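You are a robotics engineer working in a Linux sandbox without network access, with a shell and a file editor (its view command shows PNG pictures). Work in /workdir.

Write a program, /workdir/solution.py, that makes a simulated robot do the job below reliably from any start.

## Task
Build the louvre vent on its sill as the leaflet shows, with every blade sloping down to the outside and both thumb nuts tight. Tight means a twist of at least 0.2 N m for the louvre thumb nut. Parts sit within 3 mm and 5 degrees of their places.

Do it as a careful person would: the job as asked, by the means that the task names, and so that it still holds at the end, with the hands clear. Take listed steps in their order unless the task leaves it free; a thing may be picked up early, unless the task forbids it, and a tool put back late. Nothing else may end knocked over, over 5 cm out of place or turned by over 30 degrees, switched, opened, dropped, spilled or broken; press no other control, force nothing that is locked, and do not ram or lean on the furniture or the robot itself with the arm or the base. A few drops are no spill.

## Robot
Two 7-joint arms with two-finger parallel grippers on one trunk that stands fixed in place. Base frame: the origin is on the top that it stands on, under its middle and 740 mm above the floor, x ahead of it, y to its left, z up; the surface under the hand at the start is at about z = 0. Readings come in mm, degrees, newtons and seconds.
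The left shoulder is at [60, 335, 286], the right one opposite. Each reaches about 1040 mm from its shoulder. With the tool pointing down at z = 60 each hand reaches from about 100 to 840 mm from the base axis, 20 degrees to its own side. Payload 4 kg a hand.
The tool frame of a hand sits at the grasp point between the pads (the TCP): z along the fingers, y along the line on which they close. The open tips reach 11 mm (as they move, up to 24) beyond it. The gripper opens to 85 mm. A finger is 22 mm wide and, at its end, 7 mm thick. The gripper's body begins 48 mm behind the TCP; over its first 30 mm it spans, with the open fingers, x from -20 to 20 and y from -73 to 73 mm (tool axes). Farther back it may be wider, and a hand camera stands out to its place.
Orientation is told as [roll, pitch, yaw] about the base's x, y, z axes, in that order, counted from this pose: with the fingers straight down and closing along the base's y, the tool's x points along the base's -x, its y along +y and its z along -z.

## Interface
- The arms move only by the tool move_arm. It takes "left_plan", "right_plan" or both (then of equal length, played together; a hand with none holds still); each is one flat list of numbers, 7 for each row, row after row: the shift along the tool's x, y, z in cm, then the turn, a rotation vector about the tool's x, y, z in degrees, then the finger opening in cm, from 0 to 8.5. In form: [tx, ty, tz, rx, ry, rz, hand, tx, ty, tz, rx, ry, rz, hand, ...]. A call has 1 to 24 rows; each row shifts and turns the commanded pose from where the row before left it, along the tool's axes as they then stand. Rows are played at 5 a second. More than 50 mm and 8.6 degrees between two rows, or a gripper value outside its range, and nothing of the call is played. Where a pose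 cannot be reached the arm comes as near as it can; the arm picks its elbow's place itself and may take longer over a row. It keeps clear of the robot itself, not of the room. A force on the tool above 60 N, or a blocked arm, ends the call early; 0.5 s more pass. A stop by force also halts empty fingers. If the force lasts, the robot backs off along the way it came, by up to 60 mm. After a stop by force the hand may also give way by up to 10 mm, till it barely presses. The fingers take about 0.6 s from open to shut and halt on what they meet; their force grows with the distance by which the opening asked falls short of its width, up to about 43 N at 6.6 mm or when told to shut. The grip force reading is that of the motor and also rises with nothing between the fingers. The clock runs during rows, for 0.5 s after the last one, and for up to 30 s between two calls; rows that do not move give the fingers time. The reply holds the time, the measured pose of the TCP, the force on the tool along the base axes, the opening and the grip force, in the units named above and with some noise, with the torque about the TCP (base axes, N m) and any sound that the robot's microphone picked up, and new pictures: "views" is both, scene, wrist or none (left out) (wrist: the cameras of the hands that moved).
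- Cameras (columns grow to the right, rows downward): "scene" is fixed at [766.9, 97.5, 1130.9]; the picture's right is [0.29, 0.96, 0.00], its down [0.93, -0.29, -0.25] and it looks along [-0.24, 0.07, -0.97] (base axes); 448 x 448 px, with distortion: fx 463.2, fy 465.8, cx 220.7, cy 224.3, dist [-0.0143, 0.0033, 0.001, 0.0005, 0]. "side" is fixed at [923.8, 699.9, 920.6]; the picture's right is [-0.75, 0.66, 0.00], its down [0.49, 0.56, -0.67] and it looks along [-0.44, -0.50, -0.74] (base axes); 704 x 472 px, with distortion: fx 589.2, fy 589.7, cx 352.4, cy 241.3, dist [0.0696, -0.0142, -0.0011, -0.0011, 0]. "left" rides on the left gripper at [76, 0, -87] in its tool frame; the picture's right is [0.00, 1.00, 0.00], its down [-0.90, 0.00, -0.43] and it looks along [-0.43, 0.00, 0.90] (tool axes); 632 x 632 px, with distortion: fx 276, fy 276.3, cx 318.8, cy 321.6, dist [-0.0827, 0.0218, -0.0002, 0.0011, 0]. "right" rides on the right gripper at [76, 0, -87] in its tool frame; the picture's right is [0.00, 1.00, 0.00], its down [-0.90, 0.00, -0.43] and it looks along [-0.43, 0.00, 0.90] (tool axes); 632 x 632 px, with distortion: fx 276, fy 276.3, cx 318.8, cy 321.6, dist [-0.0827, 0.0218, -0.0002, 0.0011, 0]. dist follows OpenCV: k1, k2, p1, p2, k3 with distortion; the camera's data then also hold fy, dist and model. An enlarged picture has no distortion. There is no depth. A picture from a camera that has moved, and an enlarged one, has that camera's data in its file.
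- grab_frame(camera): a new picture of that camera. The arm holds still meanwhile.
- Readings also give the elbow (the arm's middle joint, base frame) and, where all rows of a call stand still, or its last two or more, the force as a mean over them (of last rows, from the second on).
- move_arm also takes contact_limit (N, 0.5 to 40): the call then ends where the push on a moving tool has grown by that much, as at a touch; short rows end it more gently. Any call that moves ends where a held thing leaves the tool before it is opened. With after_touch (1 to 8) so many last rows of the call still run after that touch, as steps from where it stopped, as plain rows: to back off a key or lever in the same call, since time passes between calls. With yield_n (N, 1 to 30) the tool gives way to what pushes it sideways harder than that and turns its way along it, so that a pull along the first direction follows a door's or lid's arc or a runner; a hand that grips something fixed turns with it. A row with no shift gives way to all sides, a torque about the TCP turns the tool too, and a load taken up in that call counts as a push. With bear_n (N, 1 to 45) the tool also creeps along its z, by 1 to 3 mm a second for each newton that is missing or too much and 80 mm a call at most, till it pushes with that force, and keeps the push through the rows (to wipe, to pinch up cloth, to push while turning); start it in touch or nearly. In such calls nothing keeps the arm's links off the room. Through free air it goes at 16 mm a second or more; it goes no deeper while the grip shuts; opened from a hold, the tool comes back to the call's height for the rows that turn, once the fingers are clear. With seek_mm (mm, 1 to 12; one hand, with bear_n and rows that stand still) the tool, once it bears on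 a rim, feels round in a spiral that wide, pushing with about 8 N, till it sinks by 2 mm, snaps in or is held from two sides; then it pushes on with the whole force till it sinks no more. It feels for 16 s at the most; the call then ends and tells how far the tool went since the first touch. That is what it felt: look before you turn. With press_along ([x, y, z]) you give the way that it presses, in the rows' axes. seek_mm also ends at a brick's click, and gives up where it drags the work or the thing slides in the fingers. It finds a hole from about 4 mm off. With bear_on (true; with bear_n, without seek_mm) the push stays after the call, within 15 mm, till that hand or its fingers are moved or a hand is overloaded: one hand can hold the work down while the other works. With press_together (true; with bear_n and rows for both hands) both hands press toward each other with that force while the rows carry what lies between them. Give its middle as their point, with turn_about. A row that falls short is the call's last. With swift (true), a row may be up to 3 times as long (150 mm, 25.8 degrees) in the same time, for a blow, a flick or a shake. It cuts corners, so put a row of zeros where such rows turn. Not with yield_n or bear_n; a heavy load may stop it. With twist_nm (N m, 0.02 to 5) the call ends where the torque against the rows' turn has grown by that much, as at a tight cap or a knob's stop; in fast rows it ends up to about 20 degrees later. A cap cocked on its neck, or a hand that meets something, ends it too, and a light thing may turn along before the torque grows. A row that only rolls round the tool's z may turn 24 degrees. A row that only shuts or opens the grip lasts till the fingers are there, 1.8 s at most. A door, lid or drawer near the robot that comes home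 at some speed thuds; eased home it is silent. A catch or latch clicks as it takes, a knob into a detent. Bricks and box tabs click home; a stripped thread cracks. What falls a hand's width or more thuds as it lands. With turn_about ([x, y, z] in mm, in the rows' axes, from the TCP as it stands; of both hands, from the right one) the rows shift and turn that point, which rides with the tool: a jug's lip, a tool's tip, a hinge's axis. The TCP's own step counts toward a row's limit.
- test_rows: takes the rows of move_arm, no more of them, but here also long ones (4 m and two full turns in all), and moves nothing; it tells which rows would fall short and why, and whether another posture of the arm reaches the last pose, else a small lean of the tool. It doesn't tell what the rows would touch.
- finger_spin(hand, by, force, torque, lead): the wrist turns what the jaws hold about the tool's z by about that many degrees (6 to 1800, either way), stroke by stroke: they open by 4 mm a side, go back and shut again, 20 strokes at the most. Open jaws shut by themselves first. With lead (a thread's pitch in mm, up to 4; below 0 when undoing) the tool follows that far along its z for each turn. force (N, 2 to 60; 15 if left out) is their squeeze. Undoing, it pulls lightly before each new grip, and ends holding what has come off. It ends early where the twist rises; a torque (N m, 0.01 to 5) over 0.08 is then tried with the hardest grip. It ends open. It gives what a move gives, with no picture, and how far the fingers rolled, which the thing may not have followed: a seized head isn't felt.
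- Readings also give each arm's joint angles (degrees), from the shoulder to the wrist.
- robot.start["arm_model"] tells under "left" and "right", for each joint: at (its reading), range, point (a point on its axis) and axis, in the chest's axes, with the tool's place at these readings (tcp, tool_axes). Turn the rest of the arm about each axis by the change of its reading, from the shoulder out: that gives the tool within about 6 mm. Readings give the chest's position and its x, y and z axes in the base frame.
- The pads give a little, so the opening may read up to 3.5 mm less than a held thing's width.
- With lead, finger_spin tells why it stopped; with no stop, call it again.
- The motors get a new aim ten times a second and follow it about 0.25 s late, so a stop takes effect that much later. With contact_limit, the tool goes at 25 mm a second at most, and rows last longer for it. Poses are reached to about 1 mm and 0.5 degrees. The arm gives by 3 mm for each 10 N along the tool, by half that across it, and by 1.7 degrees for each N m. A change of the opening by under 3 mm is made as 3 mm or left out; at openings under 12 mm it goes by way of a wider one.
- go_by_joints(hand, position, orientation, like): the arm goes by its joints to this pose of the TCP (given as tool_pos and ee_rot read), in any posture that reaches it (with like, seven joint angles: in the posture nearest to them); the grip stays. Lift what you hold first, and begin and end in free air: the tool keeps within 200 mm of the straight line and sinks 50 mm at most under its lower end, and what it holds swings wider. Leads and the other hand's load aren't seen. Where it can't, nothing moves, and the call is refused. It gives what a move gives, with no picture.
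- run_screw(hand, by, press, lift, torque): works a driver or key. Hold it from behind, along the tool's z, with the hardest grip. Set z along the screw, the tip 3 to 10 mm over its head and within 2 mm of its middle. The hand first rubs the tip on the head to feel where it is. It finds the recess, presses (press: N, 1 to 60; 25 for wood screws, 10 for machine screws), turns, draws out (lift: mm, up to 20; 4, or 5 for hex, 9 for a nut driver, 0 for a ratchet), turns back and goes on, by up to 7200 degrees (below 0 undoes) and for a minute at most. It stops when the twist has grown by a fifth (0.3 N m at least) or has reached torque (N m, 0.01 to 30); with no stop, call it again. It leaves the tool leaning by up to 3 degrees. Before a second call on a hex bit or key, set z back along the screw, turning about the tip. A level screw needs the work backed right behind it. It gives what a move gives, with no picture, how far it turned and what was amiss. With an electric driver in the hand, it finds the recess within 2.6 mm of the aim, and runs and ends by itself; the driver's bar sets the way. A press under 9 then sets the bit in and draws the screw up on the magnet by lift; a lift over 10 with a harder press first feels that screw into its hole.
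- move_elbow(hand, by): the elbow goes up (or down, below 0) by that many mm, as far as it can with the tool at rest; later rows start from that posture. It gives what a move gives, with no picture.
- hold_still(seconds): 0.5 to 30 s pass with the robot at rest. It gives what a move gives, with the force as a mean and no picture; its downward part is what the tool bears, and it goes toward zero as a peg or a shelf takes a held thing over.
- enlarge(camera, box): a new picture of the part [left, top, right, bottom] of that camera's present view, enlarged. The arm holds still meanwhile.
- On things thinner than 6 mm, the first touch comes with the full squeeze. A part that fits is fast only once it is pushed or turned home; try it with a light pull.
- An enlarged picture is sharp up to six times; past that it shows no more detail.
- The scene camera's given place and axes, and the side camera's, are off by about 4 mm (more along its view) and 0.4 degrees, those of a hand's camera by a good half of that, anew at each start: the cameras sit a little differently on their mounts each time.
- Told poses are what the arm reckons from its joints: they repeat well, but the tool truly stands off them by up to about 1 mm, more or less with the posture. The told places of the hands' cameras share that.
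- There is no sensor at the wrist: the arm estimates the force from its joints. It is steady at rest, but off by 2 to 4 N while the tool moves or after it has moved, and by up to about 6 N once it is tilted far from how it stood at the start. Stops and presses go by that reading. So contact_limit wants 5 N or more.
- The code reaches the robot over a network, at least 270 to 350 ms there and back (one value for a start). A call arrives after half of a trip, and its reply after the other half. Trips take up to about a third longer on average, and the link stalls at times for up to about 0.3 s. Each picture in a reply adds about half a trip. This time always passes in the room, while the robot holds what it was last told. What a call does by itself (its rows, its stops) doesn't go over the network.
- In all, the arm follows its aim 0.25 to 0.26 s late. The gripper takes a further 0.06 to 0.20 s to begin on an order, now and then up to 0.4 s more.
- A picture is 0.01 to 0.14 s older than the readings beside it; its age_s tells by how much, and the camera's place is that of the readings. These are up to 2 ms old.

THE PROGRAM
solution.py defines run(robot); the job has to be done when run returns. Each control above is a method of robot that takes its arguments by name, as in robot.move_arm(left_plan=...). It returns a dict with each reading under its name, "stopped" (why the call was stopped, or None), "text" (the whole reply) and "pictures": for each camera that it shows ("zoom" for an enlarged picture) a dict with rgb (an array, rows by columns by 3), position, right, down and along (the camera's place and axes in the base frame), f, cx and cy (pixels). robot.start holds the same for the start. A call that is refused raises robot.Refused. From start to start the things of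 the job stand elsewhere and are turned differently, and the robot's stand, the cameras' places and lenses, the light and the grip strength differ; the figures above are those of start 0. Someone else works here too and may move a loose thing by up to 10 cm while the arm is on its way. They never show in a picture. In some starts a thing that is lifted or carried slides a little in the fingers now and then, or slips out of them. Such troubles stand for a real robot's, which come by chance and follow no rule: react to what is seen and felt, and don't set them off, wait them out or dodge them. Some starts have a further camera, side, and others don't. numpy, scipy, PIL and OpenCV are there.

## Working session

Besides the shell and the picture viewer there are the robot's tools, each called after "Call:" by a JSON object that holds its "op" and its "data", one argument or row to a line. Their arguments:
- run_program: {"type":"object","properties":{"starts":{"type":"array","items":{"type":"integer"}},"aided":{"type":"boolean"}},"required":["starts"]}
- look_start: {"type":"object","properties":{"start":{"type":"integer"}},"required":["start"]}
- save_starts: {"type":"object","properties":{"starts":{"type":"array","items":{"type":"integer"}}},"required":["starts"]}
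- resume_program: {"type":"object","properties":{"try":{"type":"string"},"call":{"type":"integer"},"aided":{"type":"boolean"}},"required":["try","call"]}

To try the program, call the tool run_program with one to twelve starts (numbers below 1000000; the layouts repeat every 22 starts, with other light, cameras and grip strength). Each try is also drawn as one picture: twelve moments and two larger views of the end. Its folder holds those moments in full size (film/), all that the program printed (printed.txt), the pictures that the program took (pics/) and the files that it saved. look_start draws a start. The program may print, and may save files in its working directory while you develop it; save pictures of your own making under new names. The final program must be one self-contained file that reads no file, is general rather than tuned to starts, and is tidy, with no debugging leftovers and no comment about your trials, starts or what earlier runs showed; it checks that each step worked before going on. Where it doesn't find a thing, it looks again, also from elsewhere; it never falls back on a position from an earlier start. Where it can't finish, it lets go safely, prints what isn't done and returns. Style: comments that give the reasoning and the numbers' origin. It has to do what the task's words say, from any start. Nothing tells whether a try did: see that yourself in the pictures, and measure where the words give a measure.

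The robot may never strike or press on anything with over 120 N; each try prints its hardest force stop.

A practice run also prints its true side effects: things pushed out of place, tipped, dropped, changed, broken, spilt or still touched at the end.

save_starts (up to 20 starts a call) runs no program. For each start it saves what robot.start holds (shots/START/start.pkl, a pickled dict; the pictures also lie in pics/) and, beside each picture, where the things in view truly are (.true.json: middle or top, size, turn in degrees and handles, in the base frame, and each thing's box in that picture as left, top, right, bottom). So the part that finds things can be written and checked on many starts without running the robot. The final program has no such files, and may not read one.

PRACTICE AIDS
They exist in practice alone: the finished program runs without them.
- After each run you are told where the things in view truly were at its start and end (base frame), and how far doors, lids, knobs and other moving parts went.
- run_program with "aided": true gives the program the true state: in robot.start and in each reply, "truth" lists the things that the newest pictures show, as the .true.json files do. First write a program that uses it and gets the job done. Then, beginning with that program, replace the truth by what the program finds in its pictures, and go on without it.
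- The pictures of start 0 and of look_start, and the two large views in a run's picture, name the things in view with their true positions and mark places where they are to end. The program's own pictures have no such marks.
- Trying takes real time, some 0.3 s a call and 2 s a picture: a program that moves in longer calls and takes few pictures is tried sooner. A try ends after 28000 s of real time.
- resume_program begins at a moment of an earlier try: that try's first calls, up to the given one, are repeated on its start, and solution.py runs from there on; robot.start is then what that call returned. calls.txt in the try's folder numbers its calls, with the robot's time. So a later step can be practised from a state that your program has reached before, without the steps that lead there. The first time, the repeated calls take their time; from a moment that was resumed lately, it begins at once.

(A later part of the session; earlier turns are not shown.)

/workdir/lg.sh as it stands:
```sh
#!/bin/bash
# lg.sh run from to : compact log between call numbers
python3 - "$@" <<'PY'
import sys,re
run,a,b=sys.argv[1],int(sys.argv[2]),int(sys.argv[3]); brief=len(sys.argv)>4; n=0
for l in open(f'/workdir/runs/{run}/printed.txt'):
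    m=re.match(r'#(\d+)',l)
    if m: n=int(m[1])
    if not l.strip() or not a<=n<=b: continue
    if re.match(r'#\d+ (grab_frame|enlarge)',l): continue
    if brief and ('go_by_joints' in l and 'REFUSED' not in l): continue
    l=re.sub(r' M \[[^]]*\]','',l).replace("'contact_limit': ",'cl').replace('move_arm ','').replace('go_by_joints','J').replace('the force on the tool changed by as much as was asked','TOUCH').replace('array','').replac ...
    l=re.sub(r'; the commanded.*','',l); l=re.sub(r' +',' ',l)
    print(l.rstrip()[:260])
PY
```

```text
[577] Not done: grey holder 4, black holder 4, blade 4, channel, channel, head, nut, nut, tightening the nuts. wall 2210 cpu 311 MB 257

start 895: the program ran to its end; ended at 2052 s after 539 calls; force stops 0; side effects: none; picture: runs/031_start895/film.png
truly, at the start (base frame, mm): blade holder middle [601.0, -147.0, 20.0], turned 132.0 degrees; blade holder middle [398.0, 140.0, 20.0], turned 131.0 degrees; louvre blade middle [496.0, -6.0, 31.0], turned 134.0 degrees; blade holder middle [679.0, -203.0, 20.0], turned 122.0 degrees; blade holder middle [328.0, 191.0, 20.0], turned 121.0 degrees; louvre blade middle [471.0, -30.0, 31.0], turned 134.0 degrees; blade holder middle [519.0, -195.0, 20.0], turned 117.0 degrees; blade holder middle [181.0, 7.0, 20.0], turned 137.0 degrees; louvre blade middle [446.0, -54.0, 31.0], turned 134.0 degrees; blade holder middle [555.0, -269.0, 20.0], turned 137.0 degrees; blade holder middle [230.0, 87.0, 20.0], turned 119.0 degrees; louvre blade middle [421.0, -79.0, 31.0], turned 134.0 degrees; louvre head middle [92.0, 197.0, 6.0], turned -149.0 degrees; jamb channel middle [475.0, -331.0, 80.0], turned 102.0 degrees; jamb channel middle [127.0, 72.0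, 80.0], turned -49.0 degrees; louvre thumb nut middle [734.0, -306.0, 8.0], turned 137.0 degrees
truly, at the end (base frame, mm): blade holder middle [415.0, -202.0, 80.0], turned 135.0 degrees; blade holder middle [265.0, -52.0, 80.0], turned 135.0 degrees; louvre blade middle [340.0, -128.0, 161.0], turned -45.0 degrees; blade holder middle [415.0, -202.0, 40.0], turned 135.0 degrees; blade holder middle [265.0, -52.0, 40.0], turned 135.0 degrees; louvre blade middle [340.0, -127.0, 121.0], turned 135.0 degrees; blade holder middle [415.0, -202.0, 160.0], turned 135.0 degrees; blade holder middle [265.0, -52.0, 160.0], turned 135.0 degrees; louvre blade middle [339.0, -127.0, 81.0], turned 135.0 degrees; blade holder middle [415.0, -202.0, 120.0], turned 135.0 degrees; blade holder middle [265.0, -52.0, 120.0], turned 135.0 degrees; louvre blade middle [340.0, -127.0, 41.0], turned 135.0 degrees; louvre head middle [341.0, -127.0, 179.0], turned -45.0 degrees; jamb channel middle [417.0, -203.0, 100.0], turned 135.0 degrees; jamb channel middle [264.0, -51.0, 100.0], turned -45.0 degrees; louvre thumb nut middle [419.0, -206.0, 193.0], turned 159.0 degrees
                                                                                                                                                                                                                                                                                                                                                                                                                                                                                                                                                                                                                                                                                                                                                                                                                                                                                                                                                                                                                                                                                                                                                                                                                                                                   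                                                                                                                                                                                                                                                                                                                                                                                                                                                                                                                                                                                                                                                                                                                                                                                                                                                                                                                                                                                   
[70] REFUSED
[71] REFUSED
[325] blade: it has slid in the fingers
[329] blade: it has slid in the fingers
[336] blade: it meets something on its way down
[344] blade: it meets something on its way down
[349] setback: the blade did not get to its place
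[537] The louvre vent is built and both nuts are tight. wall 2975 cpu 134 MB 256

start 896: the program ran to its end; ended at 2102 s after 549 calls; force stops 0; side effects: none; picture: runs/031_start896/film.png
truly, at the start (base frame, mm): blade holder middle [649.0, -111.0, 20.0], turned 131.0 degrees; blade holder middle [356.0, 107.0, 20.0], turned 154.0 degrees; louvre blade middle [481.0, 15.0, 31.0], turned 122.0 degrees; blade holder middle [656.0, -191.0, 20.0], turned 165.0 degrees; blade holder middle [274.0, 177.0, 20.0], turned 138.0 degrees; louvre blade middle [452.0, -3.0, 31.0], turned 122.0 degrees; blade holder middle [538.0, -135.0, 20.0], turned 104.0 degrees; blade holder middle [302.0, 56.0, 20.0], turned 138.0 degrees; louvre blade middle [422.0, -22.0, 31.0], turned 122.0 degrees; blade holder middle [619.0, -299.0, 20.0], turned 158.0 degrees; blade holder middle [207.0, 104.0, 20.0], turned 103.0 degrees; louvre blade middle [393.0, -41.0, 31.0], turned 122.0 degrees; louvre head middle [100.0, 175.0, 6.0], turned -149.0 degrees; jamb channel middle [539.0, -315.0, 80.0], turned 125.0 degrees; jamb channel middle [133.0, 2.0, 80.0], turned -36.0 degrees; louvre thumb nut middle [702.0, -243.0, 8.0], turned 113.0 degrees
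truly, at the end (base frame, mm): blade holder middle [415.0, -202.0, 40.0], turned 135.0 degrees; blade holder middle [264.0, -52.0, 80.0], turned 135.0 degrees; louvre blade middle [340.0, -127.0, 161.0], turned -45.0 degrees; blade holder middle [415.0, -202.0, 80.0], turned 135.0 degrees; blade holder middle [264.0, -52.0, 40.0], turned 135.0 degrees; louvre blade middle [339.0, -127.0, 121.0], turned -45.0 degrees; blade holder middle [415.0, -202.0, 120.0], turned 135.0 degrees; blade holder middle [264.0, -52.0, 120.0], turned 135.0 degrees; louvre blade middle [339.0, -127.0, 81.0], turned 135.0 degrees; blade holder middle [415.0, -202.0, 160.0], turned 135.0 degrees; blade holder middle [264.0, -52.0, 160.0], turned 135.0 degrees; louvre blade middle [340.0, -127.0, 41.0], turned -45.0 degrees; louvre head middle [339.0, -126.0, 179.0], turned -45.0 degrees; jamb channel middle [263.0, -50.0, 100.0], turned -45.0 degrees; jamb channel middle [416.0, -203.0, 100.0], turned 135.0 degrees; louvre thumb nut middle [419.0, -206.0, 193.0], turned 130.0 degrees
                                                                                                                                                                                                                                                                                                                                                                                                                                                                                                                                                                                                                                                                                                                                                                                                                                                                                                                                                                                                                                                                                                                                                                                                                                                                                                                                                                     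                                                                                                                                                                                                                                                                                                                                                                                                                                                                                                                                                                                                                                                                                                                                                                                                                                                                                                                                     
[70] REFUSED
[118] setback: a grey holder is not where it was
[206] blade: it does not get down to its ledges
[212] blade: it has slid in the fingers
[222] setback: the blade did not get to its place
[548] The louvre vent is built and both nuts are tight. wall 2925 cpu 105 MB 255

start 898: the program ran to its end; ended at 1786 s after 460 calls; force stops 0; side effects: none; picture: runs/031_start898/film.png
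truly, at the start (base frame, mm): blade holder middle [626.0, -135.0, 20.0], turned 145.0 degrees; blade holder middle [336.0, 147.0, 20.0], turned 157.0 degrees; louvre blade middle [505.0, -19.0, 31.0], turned 127.0 degrees; blade holder middle [672.0, -229.0, 20.0], turned 143.0 degrees; blade holder middle [282.0, 213.0, 20.0], turned 131.0 degrees; louvre blade middle [477.0, -40.0, 31.0], turned 127.0 degrees; blade holder middle [552.0, -178.0, 20.0], turned 151.0 degrees; blade holder middle [313.0, 80.0, 20.0], turned 110.0 degrees; louvre blade middle [450.0, -61.0, 31.0], turned 127.0 degrees; blade holder middle [596.0, -226.0, 20.0], turned 135.0 degrees; blade holder middle [186.0, -9.0, 20.0], turned 137.0 degrees; louvre blade middle [422.0, -82.0, 31.0], turned 127.0 degrees; louvre head middle [139.0, 235.0, 6.0], turned -121.0 degrees; jamb channel middle [508.0, -252.0, 80.0], turned 105.0 degrees; jamb channel middle [100.0, -48.0, 80.0], turned -25.0 degrees; louvre thumb nut middle [559.0, -285.0, 8.0], turned 165.0 degrees
truly, at the end (base frame, mm): blade holder middle [414.0, -203.0, 80.0], turned 135.0 degrees; blade holder middle [264.0, -52.0, 120.0], turned 135.0 degrees; louvre blade middle [339.0, -128.0, 161.0], turned -45.0 degrees; blade holder middle [414.0, -203.0, 40.0], turned 135.0 degrees; blade holder middle [264.0, -52.0, 40.0], turned 135.0 degrees; louvre blade middle [339.0, -128.0, 121.0], turned -45.0 degrees; blade holder middle [414.0, -203.0, 160.0], turned 135.0 degrees; blade holder middle [264.0, -52.0, 80.0], turned 135.0 degrees; louvre blade middle [339.0, -128.0, 81.0], turned -45.0 degrees; blade holder middle [414.0, -203.0, 120.0], turned 135.0 degrees; blade holder middle [264.0, -52.0, 160.0], turned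 135.0 degrees; louvre blade middle [339.0, -127.0, 41.0], turned -45.0 degrees; louvre head middle [339.0, -128.0, 179.0], turned -45.0 degrees; jamb channel middle [263.0, -51.0, 100.0], turned -45.0 degrees; jamb channel middle [415.0, -204.0, 100.0], turned 135.0 degrees; louvre thumb nut middle [418.0, -207.0, 193.0], turned -109.0 degrees
                                                                                                                                                                                                                                                                                                                                                                                                                                                                                                                                                                                                                                                                                                                                                                                                                                                                                                                                                                                                                                                                                                                                                                                                                                                                                                                                                                                                                                                                                                                                                                                                                                                                                                                                                                                                                                                                                                                                                                                                                                                                                                                                     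                                                                                                                                                                                                                                                                                                                                                                              
[460] The louvre vent is built and both nuts are tight. wall 2688 cpu 76 MB 253

start 899: the program ran to its end; ended at 1951 s after 484 calls; force stops 0; side effects: none; picture: runs/031_start899/film.png
truly, at the start (base frame, mm): blade holder middle [561.0, -75.0, 20.0], turned 159.0 degrees; blade holder middle [340.0, 137.0, 20.0], turned 138.0 degrees; louvre blade middle [456.0, 49.0, 31.0], turned 151.0 degrees; blade holder middle [630.0, -121.0, 20.0], turned 168.0 degrees; blade holder middle [279.0, 178.0, 20.0], turned 138.0 degrees; louvre blade middle [439.0, 18.0, 31.0], turned 151.0 degrees; blade holder middle [555.0, -182.0, 20.0], turned 160.0 degrees; blade holder middle [296.0, 60.0, 20.0], turned 112.0 degrees; louvre blade middle [421.0, -13.0, 31.0], turned 151.0 degrees; blade holder middle [652.0, -196.0, 20.0], turned 115.0 degrees; blade holder middle [241.0, 93.0, 20.0], turned 120.0 degrees; louvre blade middle [404.0, -43.0, 31.0], turned 151.0 degrees; louvre head middle [159.0, 195.0, 6.0], turned -138.0 degrees; jamb channel middle [502.0, -317.0, 80.0], turned 133.0 degrees; jamb channel middle [151.0, -71.0, 80.0], turned -52.0 degrees; louvre thumb nut middle [741.0, -276.0, 8.0], turned 122.0 degrees
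truly, at the end (base frame, mm): blade holder middle [415.0, -201.0, 160.0], turned 135.0 degrees; blade holder middle [264.0, -52.0, 40.0], turned 135.0 degrees; louvre blade middle [340.0, -127.0, 161.0], turned -45.0 degrees; blade holder middle [415.0, -202.0, 80.0], turned 135.0 degrees; blade holder middle [264.0, -52.0, 80.0], turned 135.0 degrees; louvre blade middle [339.0, -127.0, 121.0], turned -45.0 degrees; blade holder middle [415.0, -201.0, 40.0], turned 135.0 degrees; blade holder middle [264.0, -52.0, 160.0], turned 135.0 degrees; louvre blade middle [339.0, -127.0, 81.0], turned -45.0 degrees; blade holder middle [415.0, -202.0, 120.0], turned 135.0 degrees; blade holder middle [264.0, -52.0, 120.0], turned 135.0 degrees; louvre blade middle [339.0, -127.0, 41.0], turned -45.0 degrees; louvre head middle [339.0, -126.0, 179.0], turned -45.0 degrees; jamb channel middle [263.0, -51.0, 100.0], turned -45.0 degrees; jamb channel middle [416.0, -202.0, 100.0], turned 135.0 degrees; louvre thumb nut middle [419.0, -206.0, 193.0], turned 147.0 degrees
                                                                                                                                                                                                                                                                                                                                                                                                                                                                                                                                                                                                                                                                                                                                                                                                                                                                                                                                                                                                                                                                                                                                                                                                                                                                                                                                                                     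                                                                                                                                                                                                                                                                                                                                                                                                                                                                                                                                                                                                                                                                                                                                                                                                                                                                                                                                                                                                                                                                                                                                              
[484] The louvre vent is built and both nuts are tight. wall 2840 cpu 80 MB 252

start 901: the program ran to its end; ended at 1856 s after 475 calls; force stops 0; side effects: none; picture: runs/031_start901/film.png
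truly, at the start (base frame, mm): blade holder middle [627.0, -90.0, 20.0], turned 143.0 degrees; blade holder middle [349.0, 64.0, 20.0], turned 116.0 degrees; louvre blade middle [516.0, 1.0, 31.0], turned 140.0 degrees; blade holder middle [671.0, -222.0, 20.0], turned 161.0 degrees; blade holder middle [325.0, 118.0, 20.0], turned 134.0 degrees; louvre blade middle [493.0, -26.0, 31.0], turned 140.0 degrees; blade holder middle [508.0, -222.0, 20.0], turned 159.0 degrees; blade holder middle [261.0, 68.0, 20.0], turned 147.0 degrees; louvre blade middle [471.0, -53.0, 31.0], turned 140.0 degrees; blade holder middle [571.0, -249.0, 20.0], turned 171.0 degrees; blade holder middle [331.0, 201.0, 20.0], turned 137.0 degrees; louvre blade middle [448.0, -80.0, 31.0], turned 140.0 degrees; louvre head middle [130.0, 140.0, 6.0], turned -127.0 degrees; jamb channel middle [480.0, -293.0, 80.0], turned 125.0 degrees; jamb channel middle [197.0, 34.0, 80.0], turned -11.0 degrees; louvre thumb nut middle [736.0, -203.0, 8.0], turned 136.0 degrees
truly, at the end (base frame, mm): blade holder middle [415.0, -203.0, 80.0], turned 135.0 degrees; blade holder middle [265.0, -52.0, 80.0], turned 135.0 degrees; louvre blade middle [340.0, -128.0, 161.0], turned -45.0 degrees; blade holder middle [415.0, -203.0, 40.0], turned 135.0 degrees; blade holder middle [265.0, -52.0, 120.0], turned 135.0 degrees; louvre blade middle [340.0, -128.0, 121.0], turned -45.0 degrees; blade holder middle [415.0, -203.0, 160.0], turned 135.0 degrees; blade holder middle [265.0, -52.0, 160.0], turned 135.0 degrees; louvre blade middle [340.0, -128.0, 81.0], turned -45.0 degrees; blade holder middle [415.0, -203.0, 120.0], turned 135.0 degrees; blade holder middle [265.0, -52.0, 40.0], turned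 135.0 degrees; louvre blade middle [340.0, -128.0, 41.0], turned -45.0 degrees; louvre head middle [341.0, -127.0, 179.0], turned -45.0 degrees; jamb channel middle [264.0, -51.0, 100.0], turned -45.0 degrees; jamb channel middle [417.0, -204.0, 100.0], turned 135.0 degrees; louvre thumb nut middle [419.0, -207.0, 193.0], turned -143.0 degrees
                                                                                                                                                                                                                                                                                                                                                                                                                                                                                                                                                                                                                                                                                                                                                                                                                                                                                                                                                                                                                                                                                                                                                                                                                                                                                                                                                                                                                                                                                                                                                                                                                                                                                                                                                                                                                                                                                                                                                                                                                                                                                                                                     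                                                                                                                                                                                                                                                                                                                                                                              
[475] The louvre vent is built and both nuts are tight. wall 2823 cpu 80 MB 254
```

```bash
cd /workdir; ./lg.sh 031_start894 108 124 | cut -c1-220; echo; ./lg.sh 031_start887 370 380 | cut -c1-220;  ./lg.sh 031_start887 516 556 | cut -c1-220; ./lg.sh 031_start887 594 625 | cut -c1-220
```

```text
#108 536s right {} [578.9,-367.9,55.1] [0.5,11.0,89.9] F [0.5,0.3,0.3] gap 56.4 0.0
#109 539s right {cl14} [579.1,-367.3,85.7] [0.4,11.0,89.9] F [-1.2,0.6,-1.8] gap 56.4 0.0
#110 546s right {cl14} [578.8,-365.8,255.8] [0.4,11.4,89.9] F [-0.5,0.8,-2.3] gap 56.4 0.1
=== fitted 0 at call 110
 PLAN ('grey holder',1,0) grey holder True right 0.57 lean 40.0 40.0 [ 580. -380. 20.]
#111 550s J right {'dq': 0} [561.9,-367.5,282.2] [7.4,-13.1,88.0] F [0.0,0.1,-2.4] gap 56.4 0.1
#112 552s J right {'dq': 1} [579.7,-384.0,263.9] [0.2,-40.0,90.0] F [-2.7,1.9,-1.5] gap 56.4 0.1
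 locate grey holder 0.72 1.0 [-0.79 -0.2 0. 0. 0. -0.1 ]
#114 561s right {cl14} [579.9,-385.6,86.9] [-0.2,-40.1,89.9] F [-2.8,0.6,-1.5] gap 56.4 0.0
 locate grey holder 0.74 1.0 [ 0.44 0.44 0. -0. 0. -0.11]
#116 565s right {cl14} [578.0,-384.2,31.2] [-0.1,-40.1,89.8] F [-1.1,0.6,-0.4] gap 56.4 0.0
#117 567s right {} [578.0,-384.3,31.5] [-0.1,-40.1,89.8] F [-1.1,0.5,-0.4] gap 40.0 25.1
#118 577s right {cl14} [578.9,-384.5,265.4] [-0.2,-40.0,89.9] F [-3.0,1.3,-4.8] gap 40.0 23.5
#119 579s J right {'dq': 41} [536.4,-238.8,272.7] [-0.4,-40.7,102.1] F [-2.1,7.4,-3.1] gap 31.6 0.1 heard: thud | stopped (right hand): the held thing left the tool
#120 580s right {} [539.3,-247.2,271.1] [-0.3,-40.3,101.2] F [-2.5,1.0,-3.0] gap 56.4 0.1 heard: thud,thud
setback: it slipped out of the right hand
=== fitted 0 at call 120
#121 584s J right {'dq': 2} [473.2,-234.8,292.9] [-0.2,8.0,180.0] F [-0.1,0.5,-2.8] gap 56.4 0.1
#123 593s J right {'dq': 0} [536.0,-124.2,277.3] [-24.1,-6.1,-0.4] F [-0.5,0.2,0.0] gap 56.4 0.2

#370 1197s J right {'dq': 12} [116.4,-655.0,380.0] [-0.1,0.0,-179.7] F [-0.9,-1.4,-0.6] gap 20.8 0.0
#371 1206s J left {'dq': 3} [393.6,255.2,385.1] [0.1,0.0,-114.6] F [3.7,0.8,-0.6] gap 56.4 0.1
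 locate channel 0.43 0.83 [-0.87 -0.67 0. -0. 0. -0.64]
#373 1214s left {cl14} [392.0,256.4,206.8] [0.0,0.0,-114.6] F [2.5,-1.0,-0.2] gap 61.2 0.0
 locate channel 0.62 0.98 [ 0.37 0.72 -0. -0. 0. 0.57]
#375 1218s left {cl14} [393.2,255.8,151.8] [0.0,0.0,-114.6] F [3.9,-0.4,0.2] gap 61.2 0.0
#376 1220s left {} [393.1,256.0,151.7] [0.1,0.0,-114.6] F [3.8,-0.6,0.4] gap 45.2 29.7
#377 1228s left {cl14} [394.1,255.8,328.2] [0.2,0.0,-114.6] F [2.3,-0.1,-1.3] gap 36.9 0.1 heard: thud | stopped in row 7 (left hand): the held thing left the tool
#378 1229s left {} [394.1,255.9,328.1] [0.1,0.0,-114.6] F [2.9,-0.5,-1.6] gap 61.6 0.1
setback: it slipped out of the left hand
=== fitted 12 at call 378
#379 1232s left {cl14} [392.7,256.3,385.3] [0.2,0.0,-114.6] F [2.7,-0.3,-1.7] gap 61.6 0.0
#380 1236s J left {'dq': 5} [330.5,252.8,293.3] [0.2,8.0,-179.8] F [3.3,-0.7,0.2] gap 61.6 0.1
#516 1813s left {cl14} [575.3,239.5,256.5] [-1.8,19.9,-1.8] F [3.7,0.7,-1.2] gap 68.8 0.1
=== fitted 14 at call 516
 PLAN ('head',0,0) head True left 0.8 lean 0.0 0.0 [520. 240. 6.]
#517 1819s J left {'dq': 1} [561.5,229.8,305.6] [10.0,-0.2,87.6] F [3.0,0.1,0.4] gap 68.8 0.2
#518 1824s J left {'dq': 1} [540.4,239.9,256.7] [0.0,0.1,-179.9] F [2.3,-0.7,-0.2] gap 68.8 0.0
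 locate head 0.64 0.91 [ 0. -0.22 0. -0. 0. -0.3 ]
#520 1833s left {cl14} [537.7,239.6,78.1] [0.0,-0.1,179.5] F [2.7,-0.1,1.8] gap 68.8 0.2
 locate head 0.58 0.96 [-0.25 -0.77 0. -0. 0. -0.03]
#522 1836s left {cl14} [538.3,239.7,23.0] [-0.1,-0.1,179.5] F [2.1,-0.1,0.7] gap 68.8 0.1
#523 1838s left {} [538.5,239.7,23.3] [-0.1,0.0,179.5] F [1.4,0.1,0.1] gap 52.0 29.3
#524 1841s left {cl14} [538.0,239.2,69.8] [-0.1,0.0,179.5] F [3.6,0.7,-1.4] gap 41.6 0.2 stopped in row 2 (left hand): the held thing left the tool
#525 1842s left {} [538.1,239.2,69.9] [-0.1,0.0,179.5] F [3.5,0.7,-1.7] gap 68.8 0.1
setback: it slipped out of the left hand
=== fitted 14 at call 525
#526 1850s left {cl14} [538.2,238.7,256.8] [-0.1,0.0,179.6] F [2.7,-0.1,-1.5] gap 68.8 0.0
#527 1852s J left {'dq': 0} [456.3,238.9,293.3] [-0.1,8.0,-180.0] F [3.1,-0.4,-1.5] gap 68.8 0.1
#529 1860s J left {'dq': 2} [518.9,349.2,277.4] [-24.1,-6.3,-0.6] F [1.4,-1.8,-0.7] gap 68.8 0.1
#531 1868s J left {'dq': 1} [494.1,260.8,261.2] [0.3,-5.4,-159.1] F [1.5,0.0,-0.6] gap 68.8 0.1
#532 1875s J left {'dq': 0} [499.2,170.8,290.6] [7.2,-19.1,44.5] F [1.7,0.8,0.5] gap 68.8 0.0
#534 1883s J left {'dq': 2} [530.6,181.4,291.7] [-13.5,0.5,-178.5] F [2.4,-0.3,-0.7] gap 68.8 0.0
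#535 1890s J left {'dq': 0} [563.6,194.9,293.3] [0.0,8.0,-44.8] F [2.5,0.3,0.1] gap 68.8 0.2
 hunt head [(0.63,[519.0,241.0,6.0]),(0.29,[780.0,448.0,6.0])]
#537 1900s J left {'dq': 3} [456.3,241.2,269.2] [0.3,8.0,-179.9] F [1.5,-0.1,-0.8] gap 68.8 0.0
#539 1910s J left {'dq': 7} [451.6,241.7,267.9] [-0.1,-20.1,0.1] F [2.8,-0.1,-0.3] gap 68.8 0.0
#541 1918s J left {'dq': 6} [445.3,270.5,307.6] [-5.1,14.7,135.4] F [3.0,-0.7,-0.1] gap 68.8 0.1
#542 1924s J left {'dq': 5} [454.3,291.3,264.0] [14.3,-16.3,-91.0] F [2.2,0.0,0.7] gap 68.8 0.1
#544 1929s J left {'dq': 1} [433.2,243.7,294.2] [0.6,4.5,178.7] F [2.7,0.7,-0.2] gap 68.8 0.0
#545 1933s J left {'dq': 3} [454.6,192.1,263.9] [-14.1,-16.1,91.1] F [3.0,0.8,-1.4] gap 68.8 0.1
 identify head [0.65,0.28,0.23,0.2,0.14,0.13] 0.74 [519.49 241.09 6. ] [-1. 0.03 0. ] [0. 0. 1.]
=== fitted 14 at call 546
 PLAN ('head',0,0) head True left 0.8 lean 0.0 0.0 [519.49 241.09 6. ]
#547 1946s J left {'dq': 0} [539.6,240.7,256.6] [0.1,0.2,178.5] F [2.2,-0.6,0.6] gap 68.8 0.1
 locate head 0.64 0.97 [-0.36 0.16 0. 0. -0. 0.1 ]
#549 1954s left {cl14} [538.3,240.6,78.1] [0.0,0.0,178.4] F [4.5,0.3,1.9] gap 68.8 0.2
 locate head 0.57 0.95 [-0.09 0.78 -0. 0. -0. 0.04]
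#551 1958s left {cl14} [538.4,239.7,23.2] [0.0,-0.1,178.4] F [2.2,-0.4,0.0] gap 68.8 0.0
#552 1960s left {} [538.7,239.8,23.7] [0.0,0.1,178.4] F [2.3,-1.3,0.9] gap 52.0 29.5
#553 1967s left {cl14} [539.0,239.0,182.3] [0.1,-0.2,178.4] F [3.3,0.9,-1.5] gap 44.4 0.0 heard: thud | stopped in row 6 (left hand): the held thing left the tool
#554 1968s left {} [539.0,238.8,182.3] [0.1,-0.3,178.4] F [2.4,0.6,-1.5] gap 68.4 0.1
setback: it slipped out of the left hand
=== fitted 14 at call 554
#555 1972s left {cl14} [538.7,239.5,257.0] [0.1,-0.3,178.4] F [2.8,0.2,-2.1] gap 68.4 0.1
#556 1974s J left {'dq': 0} [456.8,239.2,293.3] [0.0,8.0,-179.9] F [2.8,-0.4,-0.6] gap 68.4 0.0
#594 2127s left {cl14} [153.4,-269.1,84.5] [-0.4,-30.1,-149.9] F [1.8,-0.4,1.6] gap 42.8 0.2
 locate nut 0.69 0.88 [-0.54 -0.81 -0. 0. -0. -0. ]
#596 2131s left {cl14} [153.9,-269.9,29.1] [0.1,-30.3,-149.7] F [2.4,0.1,1.6] gap 42.8 0.1
#597 2132s left {} [153.8,-269.8,28.9] [0.1,-30.3,-149.7] F [2.4,-0.1,1.6] gap 26.0 23.6
#598 2142s left {cl14} [153.5,-269.5,262.6] [0.1,-30.3,-149.7] F [1.9,-0.7,-1.3] gap 26.0 23.4
#599 2145s J left {'dq': 1} [457.5,-14.9,305.9] [0.1,-27.5,-135.3] F [0.7,-1.4,-0.4] gap 26.0 23.4
#600 2148s J left {'dq': 0} [504.7,329.4,261.8] [-0.3,-29.9,-119.6] F [2.6,-1.6,0.0] gap 26.0 23.7
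 held nut 5 1.0 [-0.92 1.17 -0.16 -0.09 0.68 -0.03]
#603 2151s left {cl14} [505.1,329.2,219.4] [0.1,-30.4,-120.3] F [1.9,-0.8,1.9] gap 18.4 0.0 heard: thud | stopped in row 2 (left hand): the held thing left the tool
#604 2152s left {} [505.1,329.2,219.3] [0.1,-30.3,-120.3] F [1.9,-0.8,1.8] gap 42.4 0.1
setback: it slipped out of the left hand
=== fitted 15 at call 604
#605 2155s left {cl14} [504.7,329.7,262.2] [-0.1,-30.0,-119.8] F [1.2,0.1,-0.1] gap 42.4 0.0
#606 2158s J left {'dq': 4} [438.3,318.8,293.6] [0.0,8.0,179.8] F [2.6,0.2,-0.5] gap 42.4 0.0
#608 2167s J left {'dq': 2} [500.9,429.4,277.3] [-24.0,-6.0,-0.5] F [1.7,-0.1,0.3] gap 42.4 0.1
#610 2174s J left {'dq': 2} [475.7,335.7,262.3] [-0.6,-5.3,-157.3] F [1.9,0.3,0.4] gap 42.4 0.0
#611 2181s J left {'dq': 0} [481.0,250.6,291.2] [7.3,-19.2,44.6] F [2.0,2.0,-0.7] gap 42.4 0.1
#613 2189s J left {'dq': 2} [511.9,261.2,292.5] [-13.6,0.5,-178.5] F [1.2,0.5,-1.4] gap 42.4 0.1
#614 2196s J left {'dq': 2} [546.4,274.7,294.1] [-0.1,7.8,-45.0] F [1.2,-0.3,0.8] gap 42.4 0.0
 hunt nut [(0.17,[337.0,63.0,8.0]),(0.18,[329.0,64.0,14.0]),(0.29,[341.0,68.0,13.0]),(0.27,[341.0,70.0,15.0])]
#616 2209s J left {'dq': 6} [296.2,113.1,276.3] [0.1,7.9,135.3] F [2.4,-0.3,0.6] gap 42.4 0.0
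#618 2218s J left {'dq': 1} [256.3,23.5,266.4] [19.9,-12.1,-45.6] F [2.8,-0.2,0.1] gap 42.4 0.0
#620 2225s J left {'dq': 1} [316.1,79.0,300.0] [-0.7,-6.9,114.4] F [1.7,0.4,-0.2] gap 42.4 0.0
#621 2232s J left {'dq': 2} [405.4,118.4,271.0] [-14.4,-16.4,-89.0] F [0.9,-2.2,0.0] gap 42.4 0.0
#623 2242s J left {'dq': 2} [319.3,-0.6,273.9] [7.1,-19.1,44.5] F [2.7,0.6,-0.9] gap 42.4 0.1
 identify nut [0.06,0.07,0.04,0.01] 0.19 [340.87 56.6 13.6 ] [ 0. 0. -1.] [0.44 0.9 0. ]
#625 2249s J left {'dq': 7} [305.8,177.7,333.5] [-0.8,-3.4,-179.5] F [2.8,0.0,-0.4] gap 42.4 0.1
```

View /workdir/runs/031_start887/film.png

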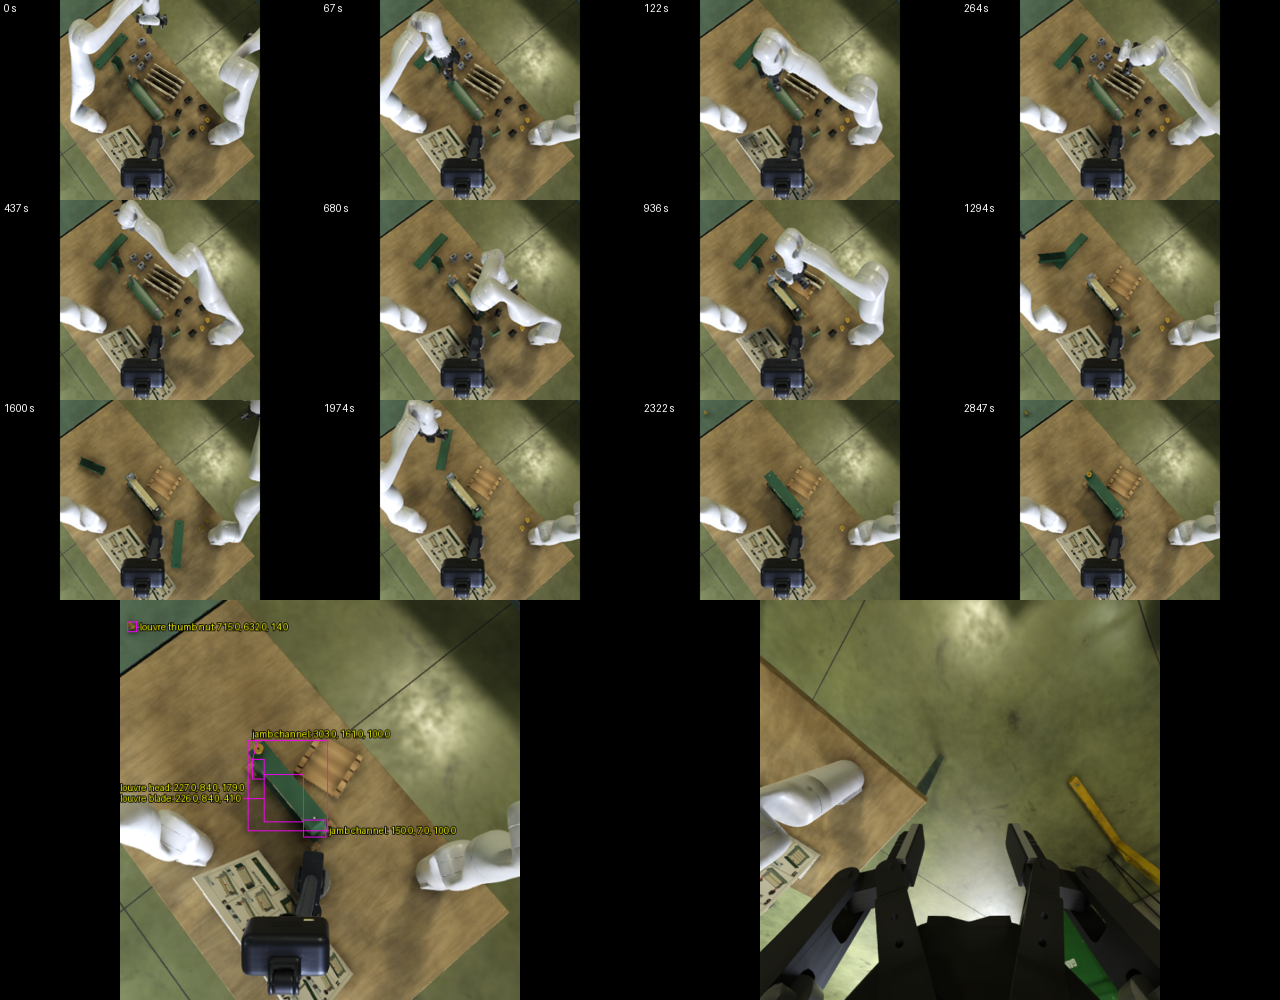

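```bash
cd /workdir; ./lg.sh 031_start887 380 520 | grep -v "^#" | cut -c1-250; ./lg.sh 031_start887 625 812 | grep -v "^#" | cut -c1-250 | head -60;  cat f_bl.txt f_nu.txt f_he.txt | sed 's/np.float64//g' | cut -c1-170 | grep "BAD\|Counter"; wc -l f_*.txt
```

```text
 hunt channel [(0.17,[431.0,492.0,16.0]),(0.47,[441.0,424.0,23.0]),(0.25,[435.0,458.0,23.0])]
 identify channel [0.07,0.24,0.32,0.22,0.44,0.2,0.15,0.08,0.43] 0.62 [440.79 422.6 24.49] [0.08 0.1 0.99] [ 0.16 -0.98 0.09]
=== fitted 12 at call 398
 PLAN ('channel',1,0) channel True left 0.14 lean 0.0 0.0 [ 55.6 -95.26 80. ]
 locate channel 0.6 0.9 [ 0.52 0.1 -0. -0. -0. -0.76]
 locate channel 0.6 0.94 [ 0.61 0.92 0. -0. 0. 0.05]
 frame 0.81 [-0.15 0.53 0.12 0.03 0.04 0.05]
 held channel 81 0.96 [ 0.29 1.24 4.16 0.19 -0.03 0.03]
 at seat [ 0.87 0.4 -0.16 -0.06 0.21 -0.05]
 frame 0.88 [-0.56 0.12 0.16 0.04 -0.09 0.05]
 seated channel 0.58 0.86 [-0.42 -0.66 -0.03 -0.36 0.22 -0.4 ]
=== fitted 13 at call 418
 PLAN ('channel',-1,0) head False left -0.01 lean 30.0 30.0 [500.2 322.63 6. ]
 locate head 0.63 0.95 [ 0.19 0.53 0. 0. -0. -0.12]
 locate head 0.57 0.89 [ 0.11 0.72 -0. 0. 0. -0.08]
 held head 81 0.24 [-1.11 -0.08 3.86 0.01 7.19 -0.03]
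 at seat [-0.18 0.05 -0.05 0.09 -0.1 0.05]
=== fitted 13 at call 437
 PLAN ('channel',-1,0) channel True left 0.17 lean 55.0 30.0 [440.79 422.6 24.49]
 watch channel [440.79 422.6 24.49] 0.1
setback: a channel is not where it was
=== fitted 13 at call 440
 hunt channel [(0.48,[391.0,417.0,16.0]),(0.61,[392.0,420.0,16.0]),(0.18,[663.0,645.0,16.0]),(0.36,[398.0,428.0,23.0])]
 identify channel [0.07,0.47,0.63,0.24,0.21,0.21,0.11,0.1] 0.68 [392.12 419.6 16. ] [-0. -0. 1.] [0.32 0.95 0. ]
=== fitted 13 at call 461
 PLAN ('channel',-1,0) channel False right 0.42 lean 30.0 60.0 [392.12 419.6 16. ]
 locate channel 0.69 1.0 [-0. -1.2 0.9 -0.06 0. 0. ]
 locate channel 0.79 0.97 [ 0. 0.04 -0.38 0.12 -0. 0. ]
 held channel 5 0.98 [ 1.03 0.13 -0.76 -0.17 -0.09 0.19]
 at seat [ 1.11 -0.35 -0.16 -0.2 -0.11 0.17]
=== fitted 13 at call 480
 PLAN ('channel',-1,0) channel True left 0.33 lean 0.0 0.0 [500. 320. 80.]
 locate channel 0.48 0.85 [-1.14 -0.58 0. -0. 0. 0.13]
 locate channel 0.64 0.96 [-0.13 0.6 -0. -0. 0. -0.17]
 frame 0.8 [ 0.54 0.55 0.18 0.01 -0.03 0. ]
 held channel 5 0.99 [-0.6 1.36 -0.23 0.69 -0.05 0.04]
 at seat [ 0.01 -0.49 0.3 -0.01 0.48 -0.02]
 frame 0.82 [ 0.66 0.44 0.24 0.06 -0.03 0.05]
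 seated channel 0.68 0.84 [-0.6 -0.65 1.07 -0.03 0.03 -0.36]
=== fitted 14 at call 499
 PLAN ('head',0,0) head False left -0.01 lean 30.0 30.0 [ 0. -120. 6.]
 locate head 0.64 0.97 [-0.32 0.2 -0. 0. -0. 0.01]
 locate head 0.59 0.95 [-0.18 0.28 -0. -0. 0. -0.03]
 held head 5 0.98 [ 0.5 1.12 -0.25 0.18 0.31 -0.42]
 at seat [-0.05 0.34 -0.53 -0.03 0.21 -0.2 ]
=== fitted 14 at call 516
 PLAN ('head',0,0) head True left 0.8 lean 0.0 0.0 [520. 240. 6.]
 locate head 0.64 0.91 [ 0. -0.22 0. -0. 0. -0.3 ]
 hunt nut [(0.3,[717.0,633.0,8.0]),(0.29,[967.0,-633.0,8.0]),(0.37,[716.0,631.0,14.0]),(0.27,[-162.0,-528.0,14.0]),(0.27,[974.0,-642.0,8.0]),(0.25,[720.0,635.0,8.0])]
=== fitted 15 at call 651
 PLAN ('nut',1,0) nut False left 0.73 lean 30.0 30.0 [ 97.78 -248.71 8. ]
 locate nut 0.63 0.75 [ 2.41 -0.11 0. 0. 0. 0. ]
 locate nut 0.61 0.89 [-0.9 -0.98 -0. -0. -0. -0. ]
 held nut 5 0.98 [-0.06 1.2 0.46 -0.09 0.07 -0.01]
 at seat [ 0.79 0.09 0.58 -0.07 0.13 0.05]
=== fitted 15 at call 669
 PLAN ('nut',1,0) nut True left 1.0 lean 0.0 0.0 [500. 320. 8.]
 locate nut 0.46 0.89 [ 1.13 1.96 -0. -0. 0. 0. ]
 locate nut 0.63 0.8 [ 0.87 0.39 0. -0. -0. 0. ]
 frame 0.78 [-1.11 0.15 -0.12 0.02 -0.08 0.21]
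 held nut 5 1.0 [-0.04 1.18 -0.24 -0.1 -0.03 -0. ]
 at seat [ 1.49 1.54 -2.06 -0.06 -0.17 0.71]
 frame 0.74 [ 0.11 0.23 -0.04 0.02 -0.01 0.09]
 seated nut 0.69 0.78 [ 0.95 -0.69 -2.27 -1.11 1.3 -0. ]
=== fitted 16 at call 687
setback: no nut is to be found
=== fitted 16 at call 687
 hunt nut [(0.15,[337.0,58.0,8.0]),(0.17,[361.0,50.0,14.0]),(0.16,[336.0,60.0,14.0])]
 hunt nut [(0.31,[967.0,-636.0,8.0]),(0.31,[717.0,635.0,8.0]),(0.4,[716.0,632.0,14.0]),(0.35,[-170.0,-552.0,14.0]),(0.3,[976.0,-643.0,8.0]),(0.26,[718.0,638.0,8.0])]
=== fitted 16 at call 724
setback: no nut is to be found
=== fitted 16 at call 724
 hunt nut [(0.16,[336.0,58.0,8.0]),(0.17,[336.0,62.0,14.0]),(0.17,[360.0,48.0,14.0]),(0.19,[340.0,70.0,15.0]),(0.19,[340.0,71.0,17.0])]
 hunt nut [(0.3,[717.0,634.0,8.0]),(0.16,[972.0,-611.0,8.0]),(0.37,[716.0,632.0,14.0]),(0.23,[986.0,-460.0,14.0]),(0.26,[718.0,637.0,8.0]),(0.17,[977.0,-615.0,8.0])]
=== fitted 16 at call 762
setback: no nut is to be found
=== fitted 16 at call 762
 hunt nut [(0.15,[337.0,62.0,14.0]),(0.28,[340.0,68.0,13.0]),(0.27,[340.0,69.0,13.0])]
 identify nut [0.06,0.07,0.04,0.01] 0.24 [340.94 56.8 13.6 ] [ 0. 0. -1.] [0.45 0.89 0. ]
 hunt nut [(0.32,[717.0,634.0,8.0]),(0.18,[977.0,-607.0,8.0]),(0.4,[715.0,631.0,14.0]),(0.16,[312.0,72.0,14.0]),(0.29,[718.0,637.0,8.0]),(0.19,[980.0,-611.0,8.0])]
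=== fitted 16 at call 811
setback: no nut is to be found
=== fitted 16 at call 811
=== fitted 16 at call 811
setback: no nut is to be found
=== fitted 16 at call 811
=== fitted 16 at call 811
setback: no nut is to be found
=== fitted 16 at call 811
=== fitted 16 at call 811
setback: no nut is to be found
=== fitted 16 at call 811
TRACE Traceback (most recent call last):
 File "solution.py",line 2345,in run
 job.build()
 ~~~~~~~~~^^
 File "solution.py",line 2302,in build
 self.carry_on()
 ~~~~~~~~~~~~~^^
 File "solution.py",line 2310,in carry_on
 raise Trouble('too many tries')
<run_path>.Trouble: too many tries
Stopped: too many tries.
Not done: nut,tightening the nuts.
[66] setback: a grey holder is not where it was
[378] setback: it slipped out of the left hand
[440] setback: a channel is not where it was
[525] setback: it slipped out of the left hand
3 026_start457 2 BAD [157.  66.   2.] [-0. -1. -0.] tbl [] 48
8 026_start454 2 BAD [372.  90.   2.] [-0. -1. -0.] tbl [] 42
11 027_start664 2 BAD [625. 126.   2.] [-0. -1. -0.] off? [] 61
25 027_start672 2 BAD [651. 335.   2.] [-0. -1. -0.] off? [] 54
29 026_start443 2 BAD [694. -41.   2.] [-0. -1. -0.] off? [] 52
30 027_start662 2 BAD [402. 157.   2.] [-0. -1. -0.] tbl [] 54
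32 026_start460 2 BAD [694. 148.   2.] [-0. -1. -0.] off? [] 56
34 027_start662 2 BAD [ 201. -101.    2.] [-0. -1. -0.] tbl [] 8
36 027_start669 2 BAD [465. 156.   2.] [-0. -1. -0.] off? [] 58
38 027_start667 2 BAD [516. -15.   2.] [-0. -1. -0.] off? [] 52
44 026_start446 2 BAD [499. -52.   2.] [-0. -1. -0.] off? [] 53
53 026_start454 2 BAD [ 704. -128.    2.] [-0. -1. -0.] off? [] 44
54 027_start668 2 BAD [ 612. -256.    2.] [-0. -1. -0.] tbl [] 44
Counter({True: 47, False: 13})
Counter({True: 40})
18 026_start443 14 BAD [124. 240.   6.] [-0. -0. -1.] tbl [] 1
Counter({True: 25, False: 1})
   61 f_bl.txt
   54 f_ch.txt
   27 f_he.txt
   17 f_ho.txt
   41 f_nu.txt
  200 total
```

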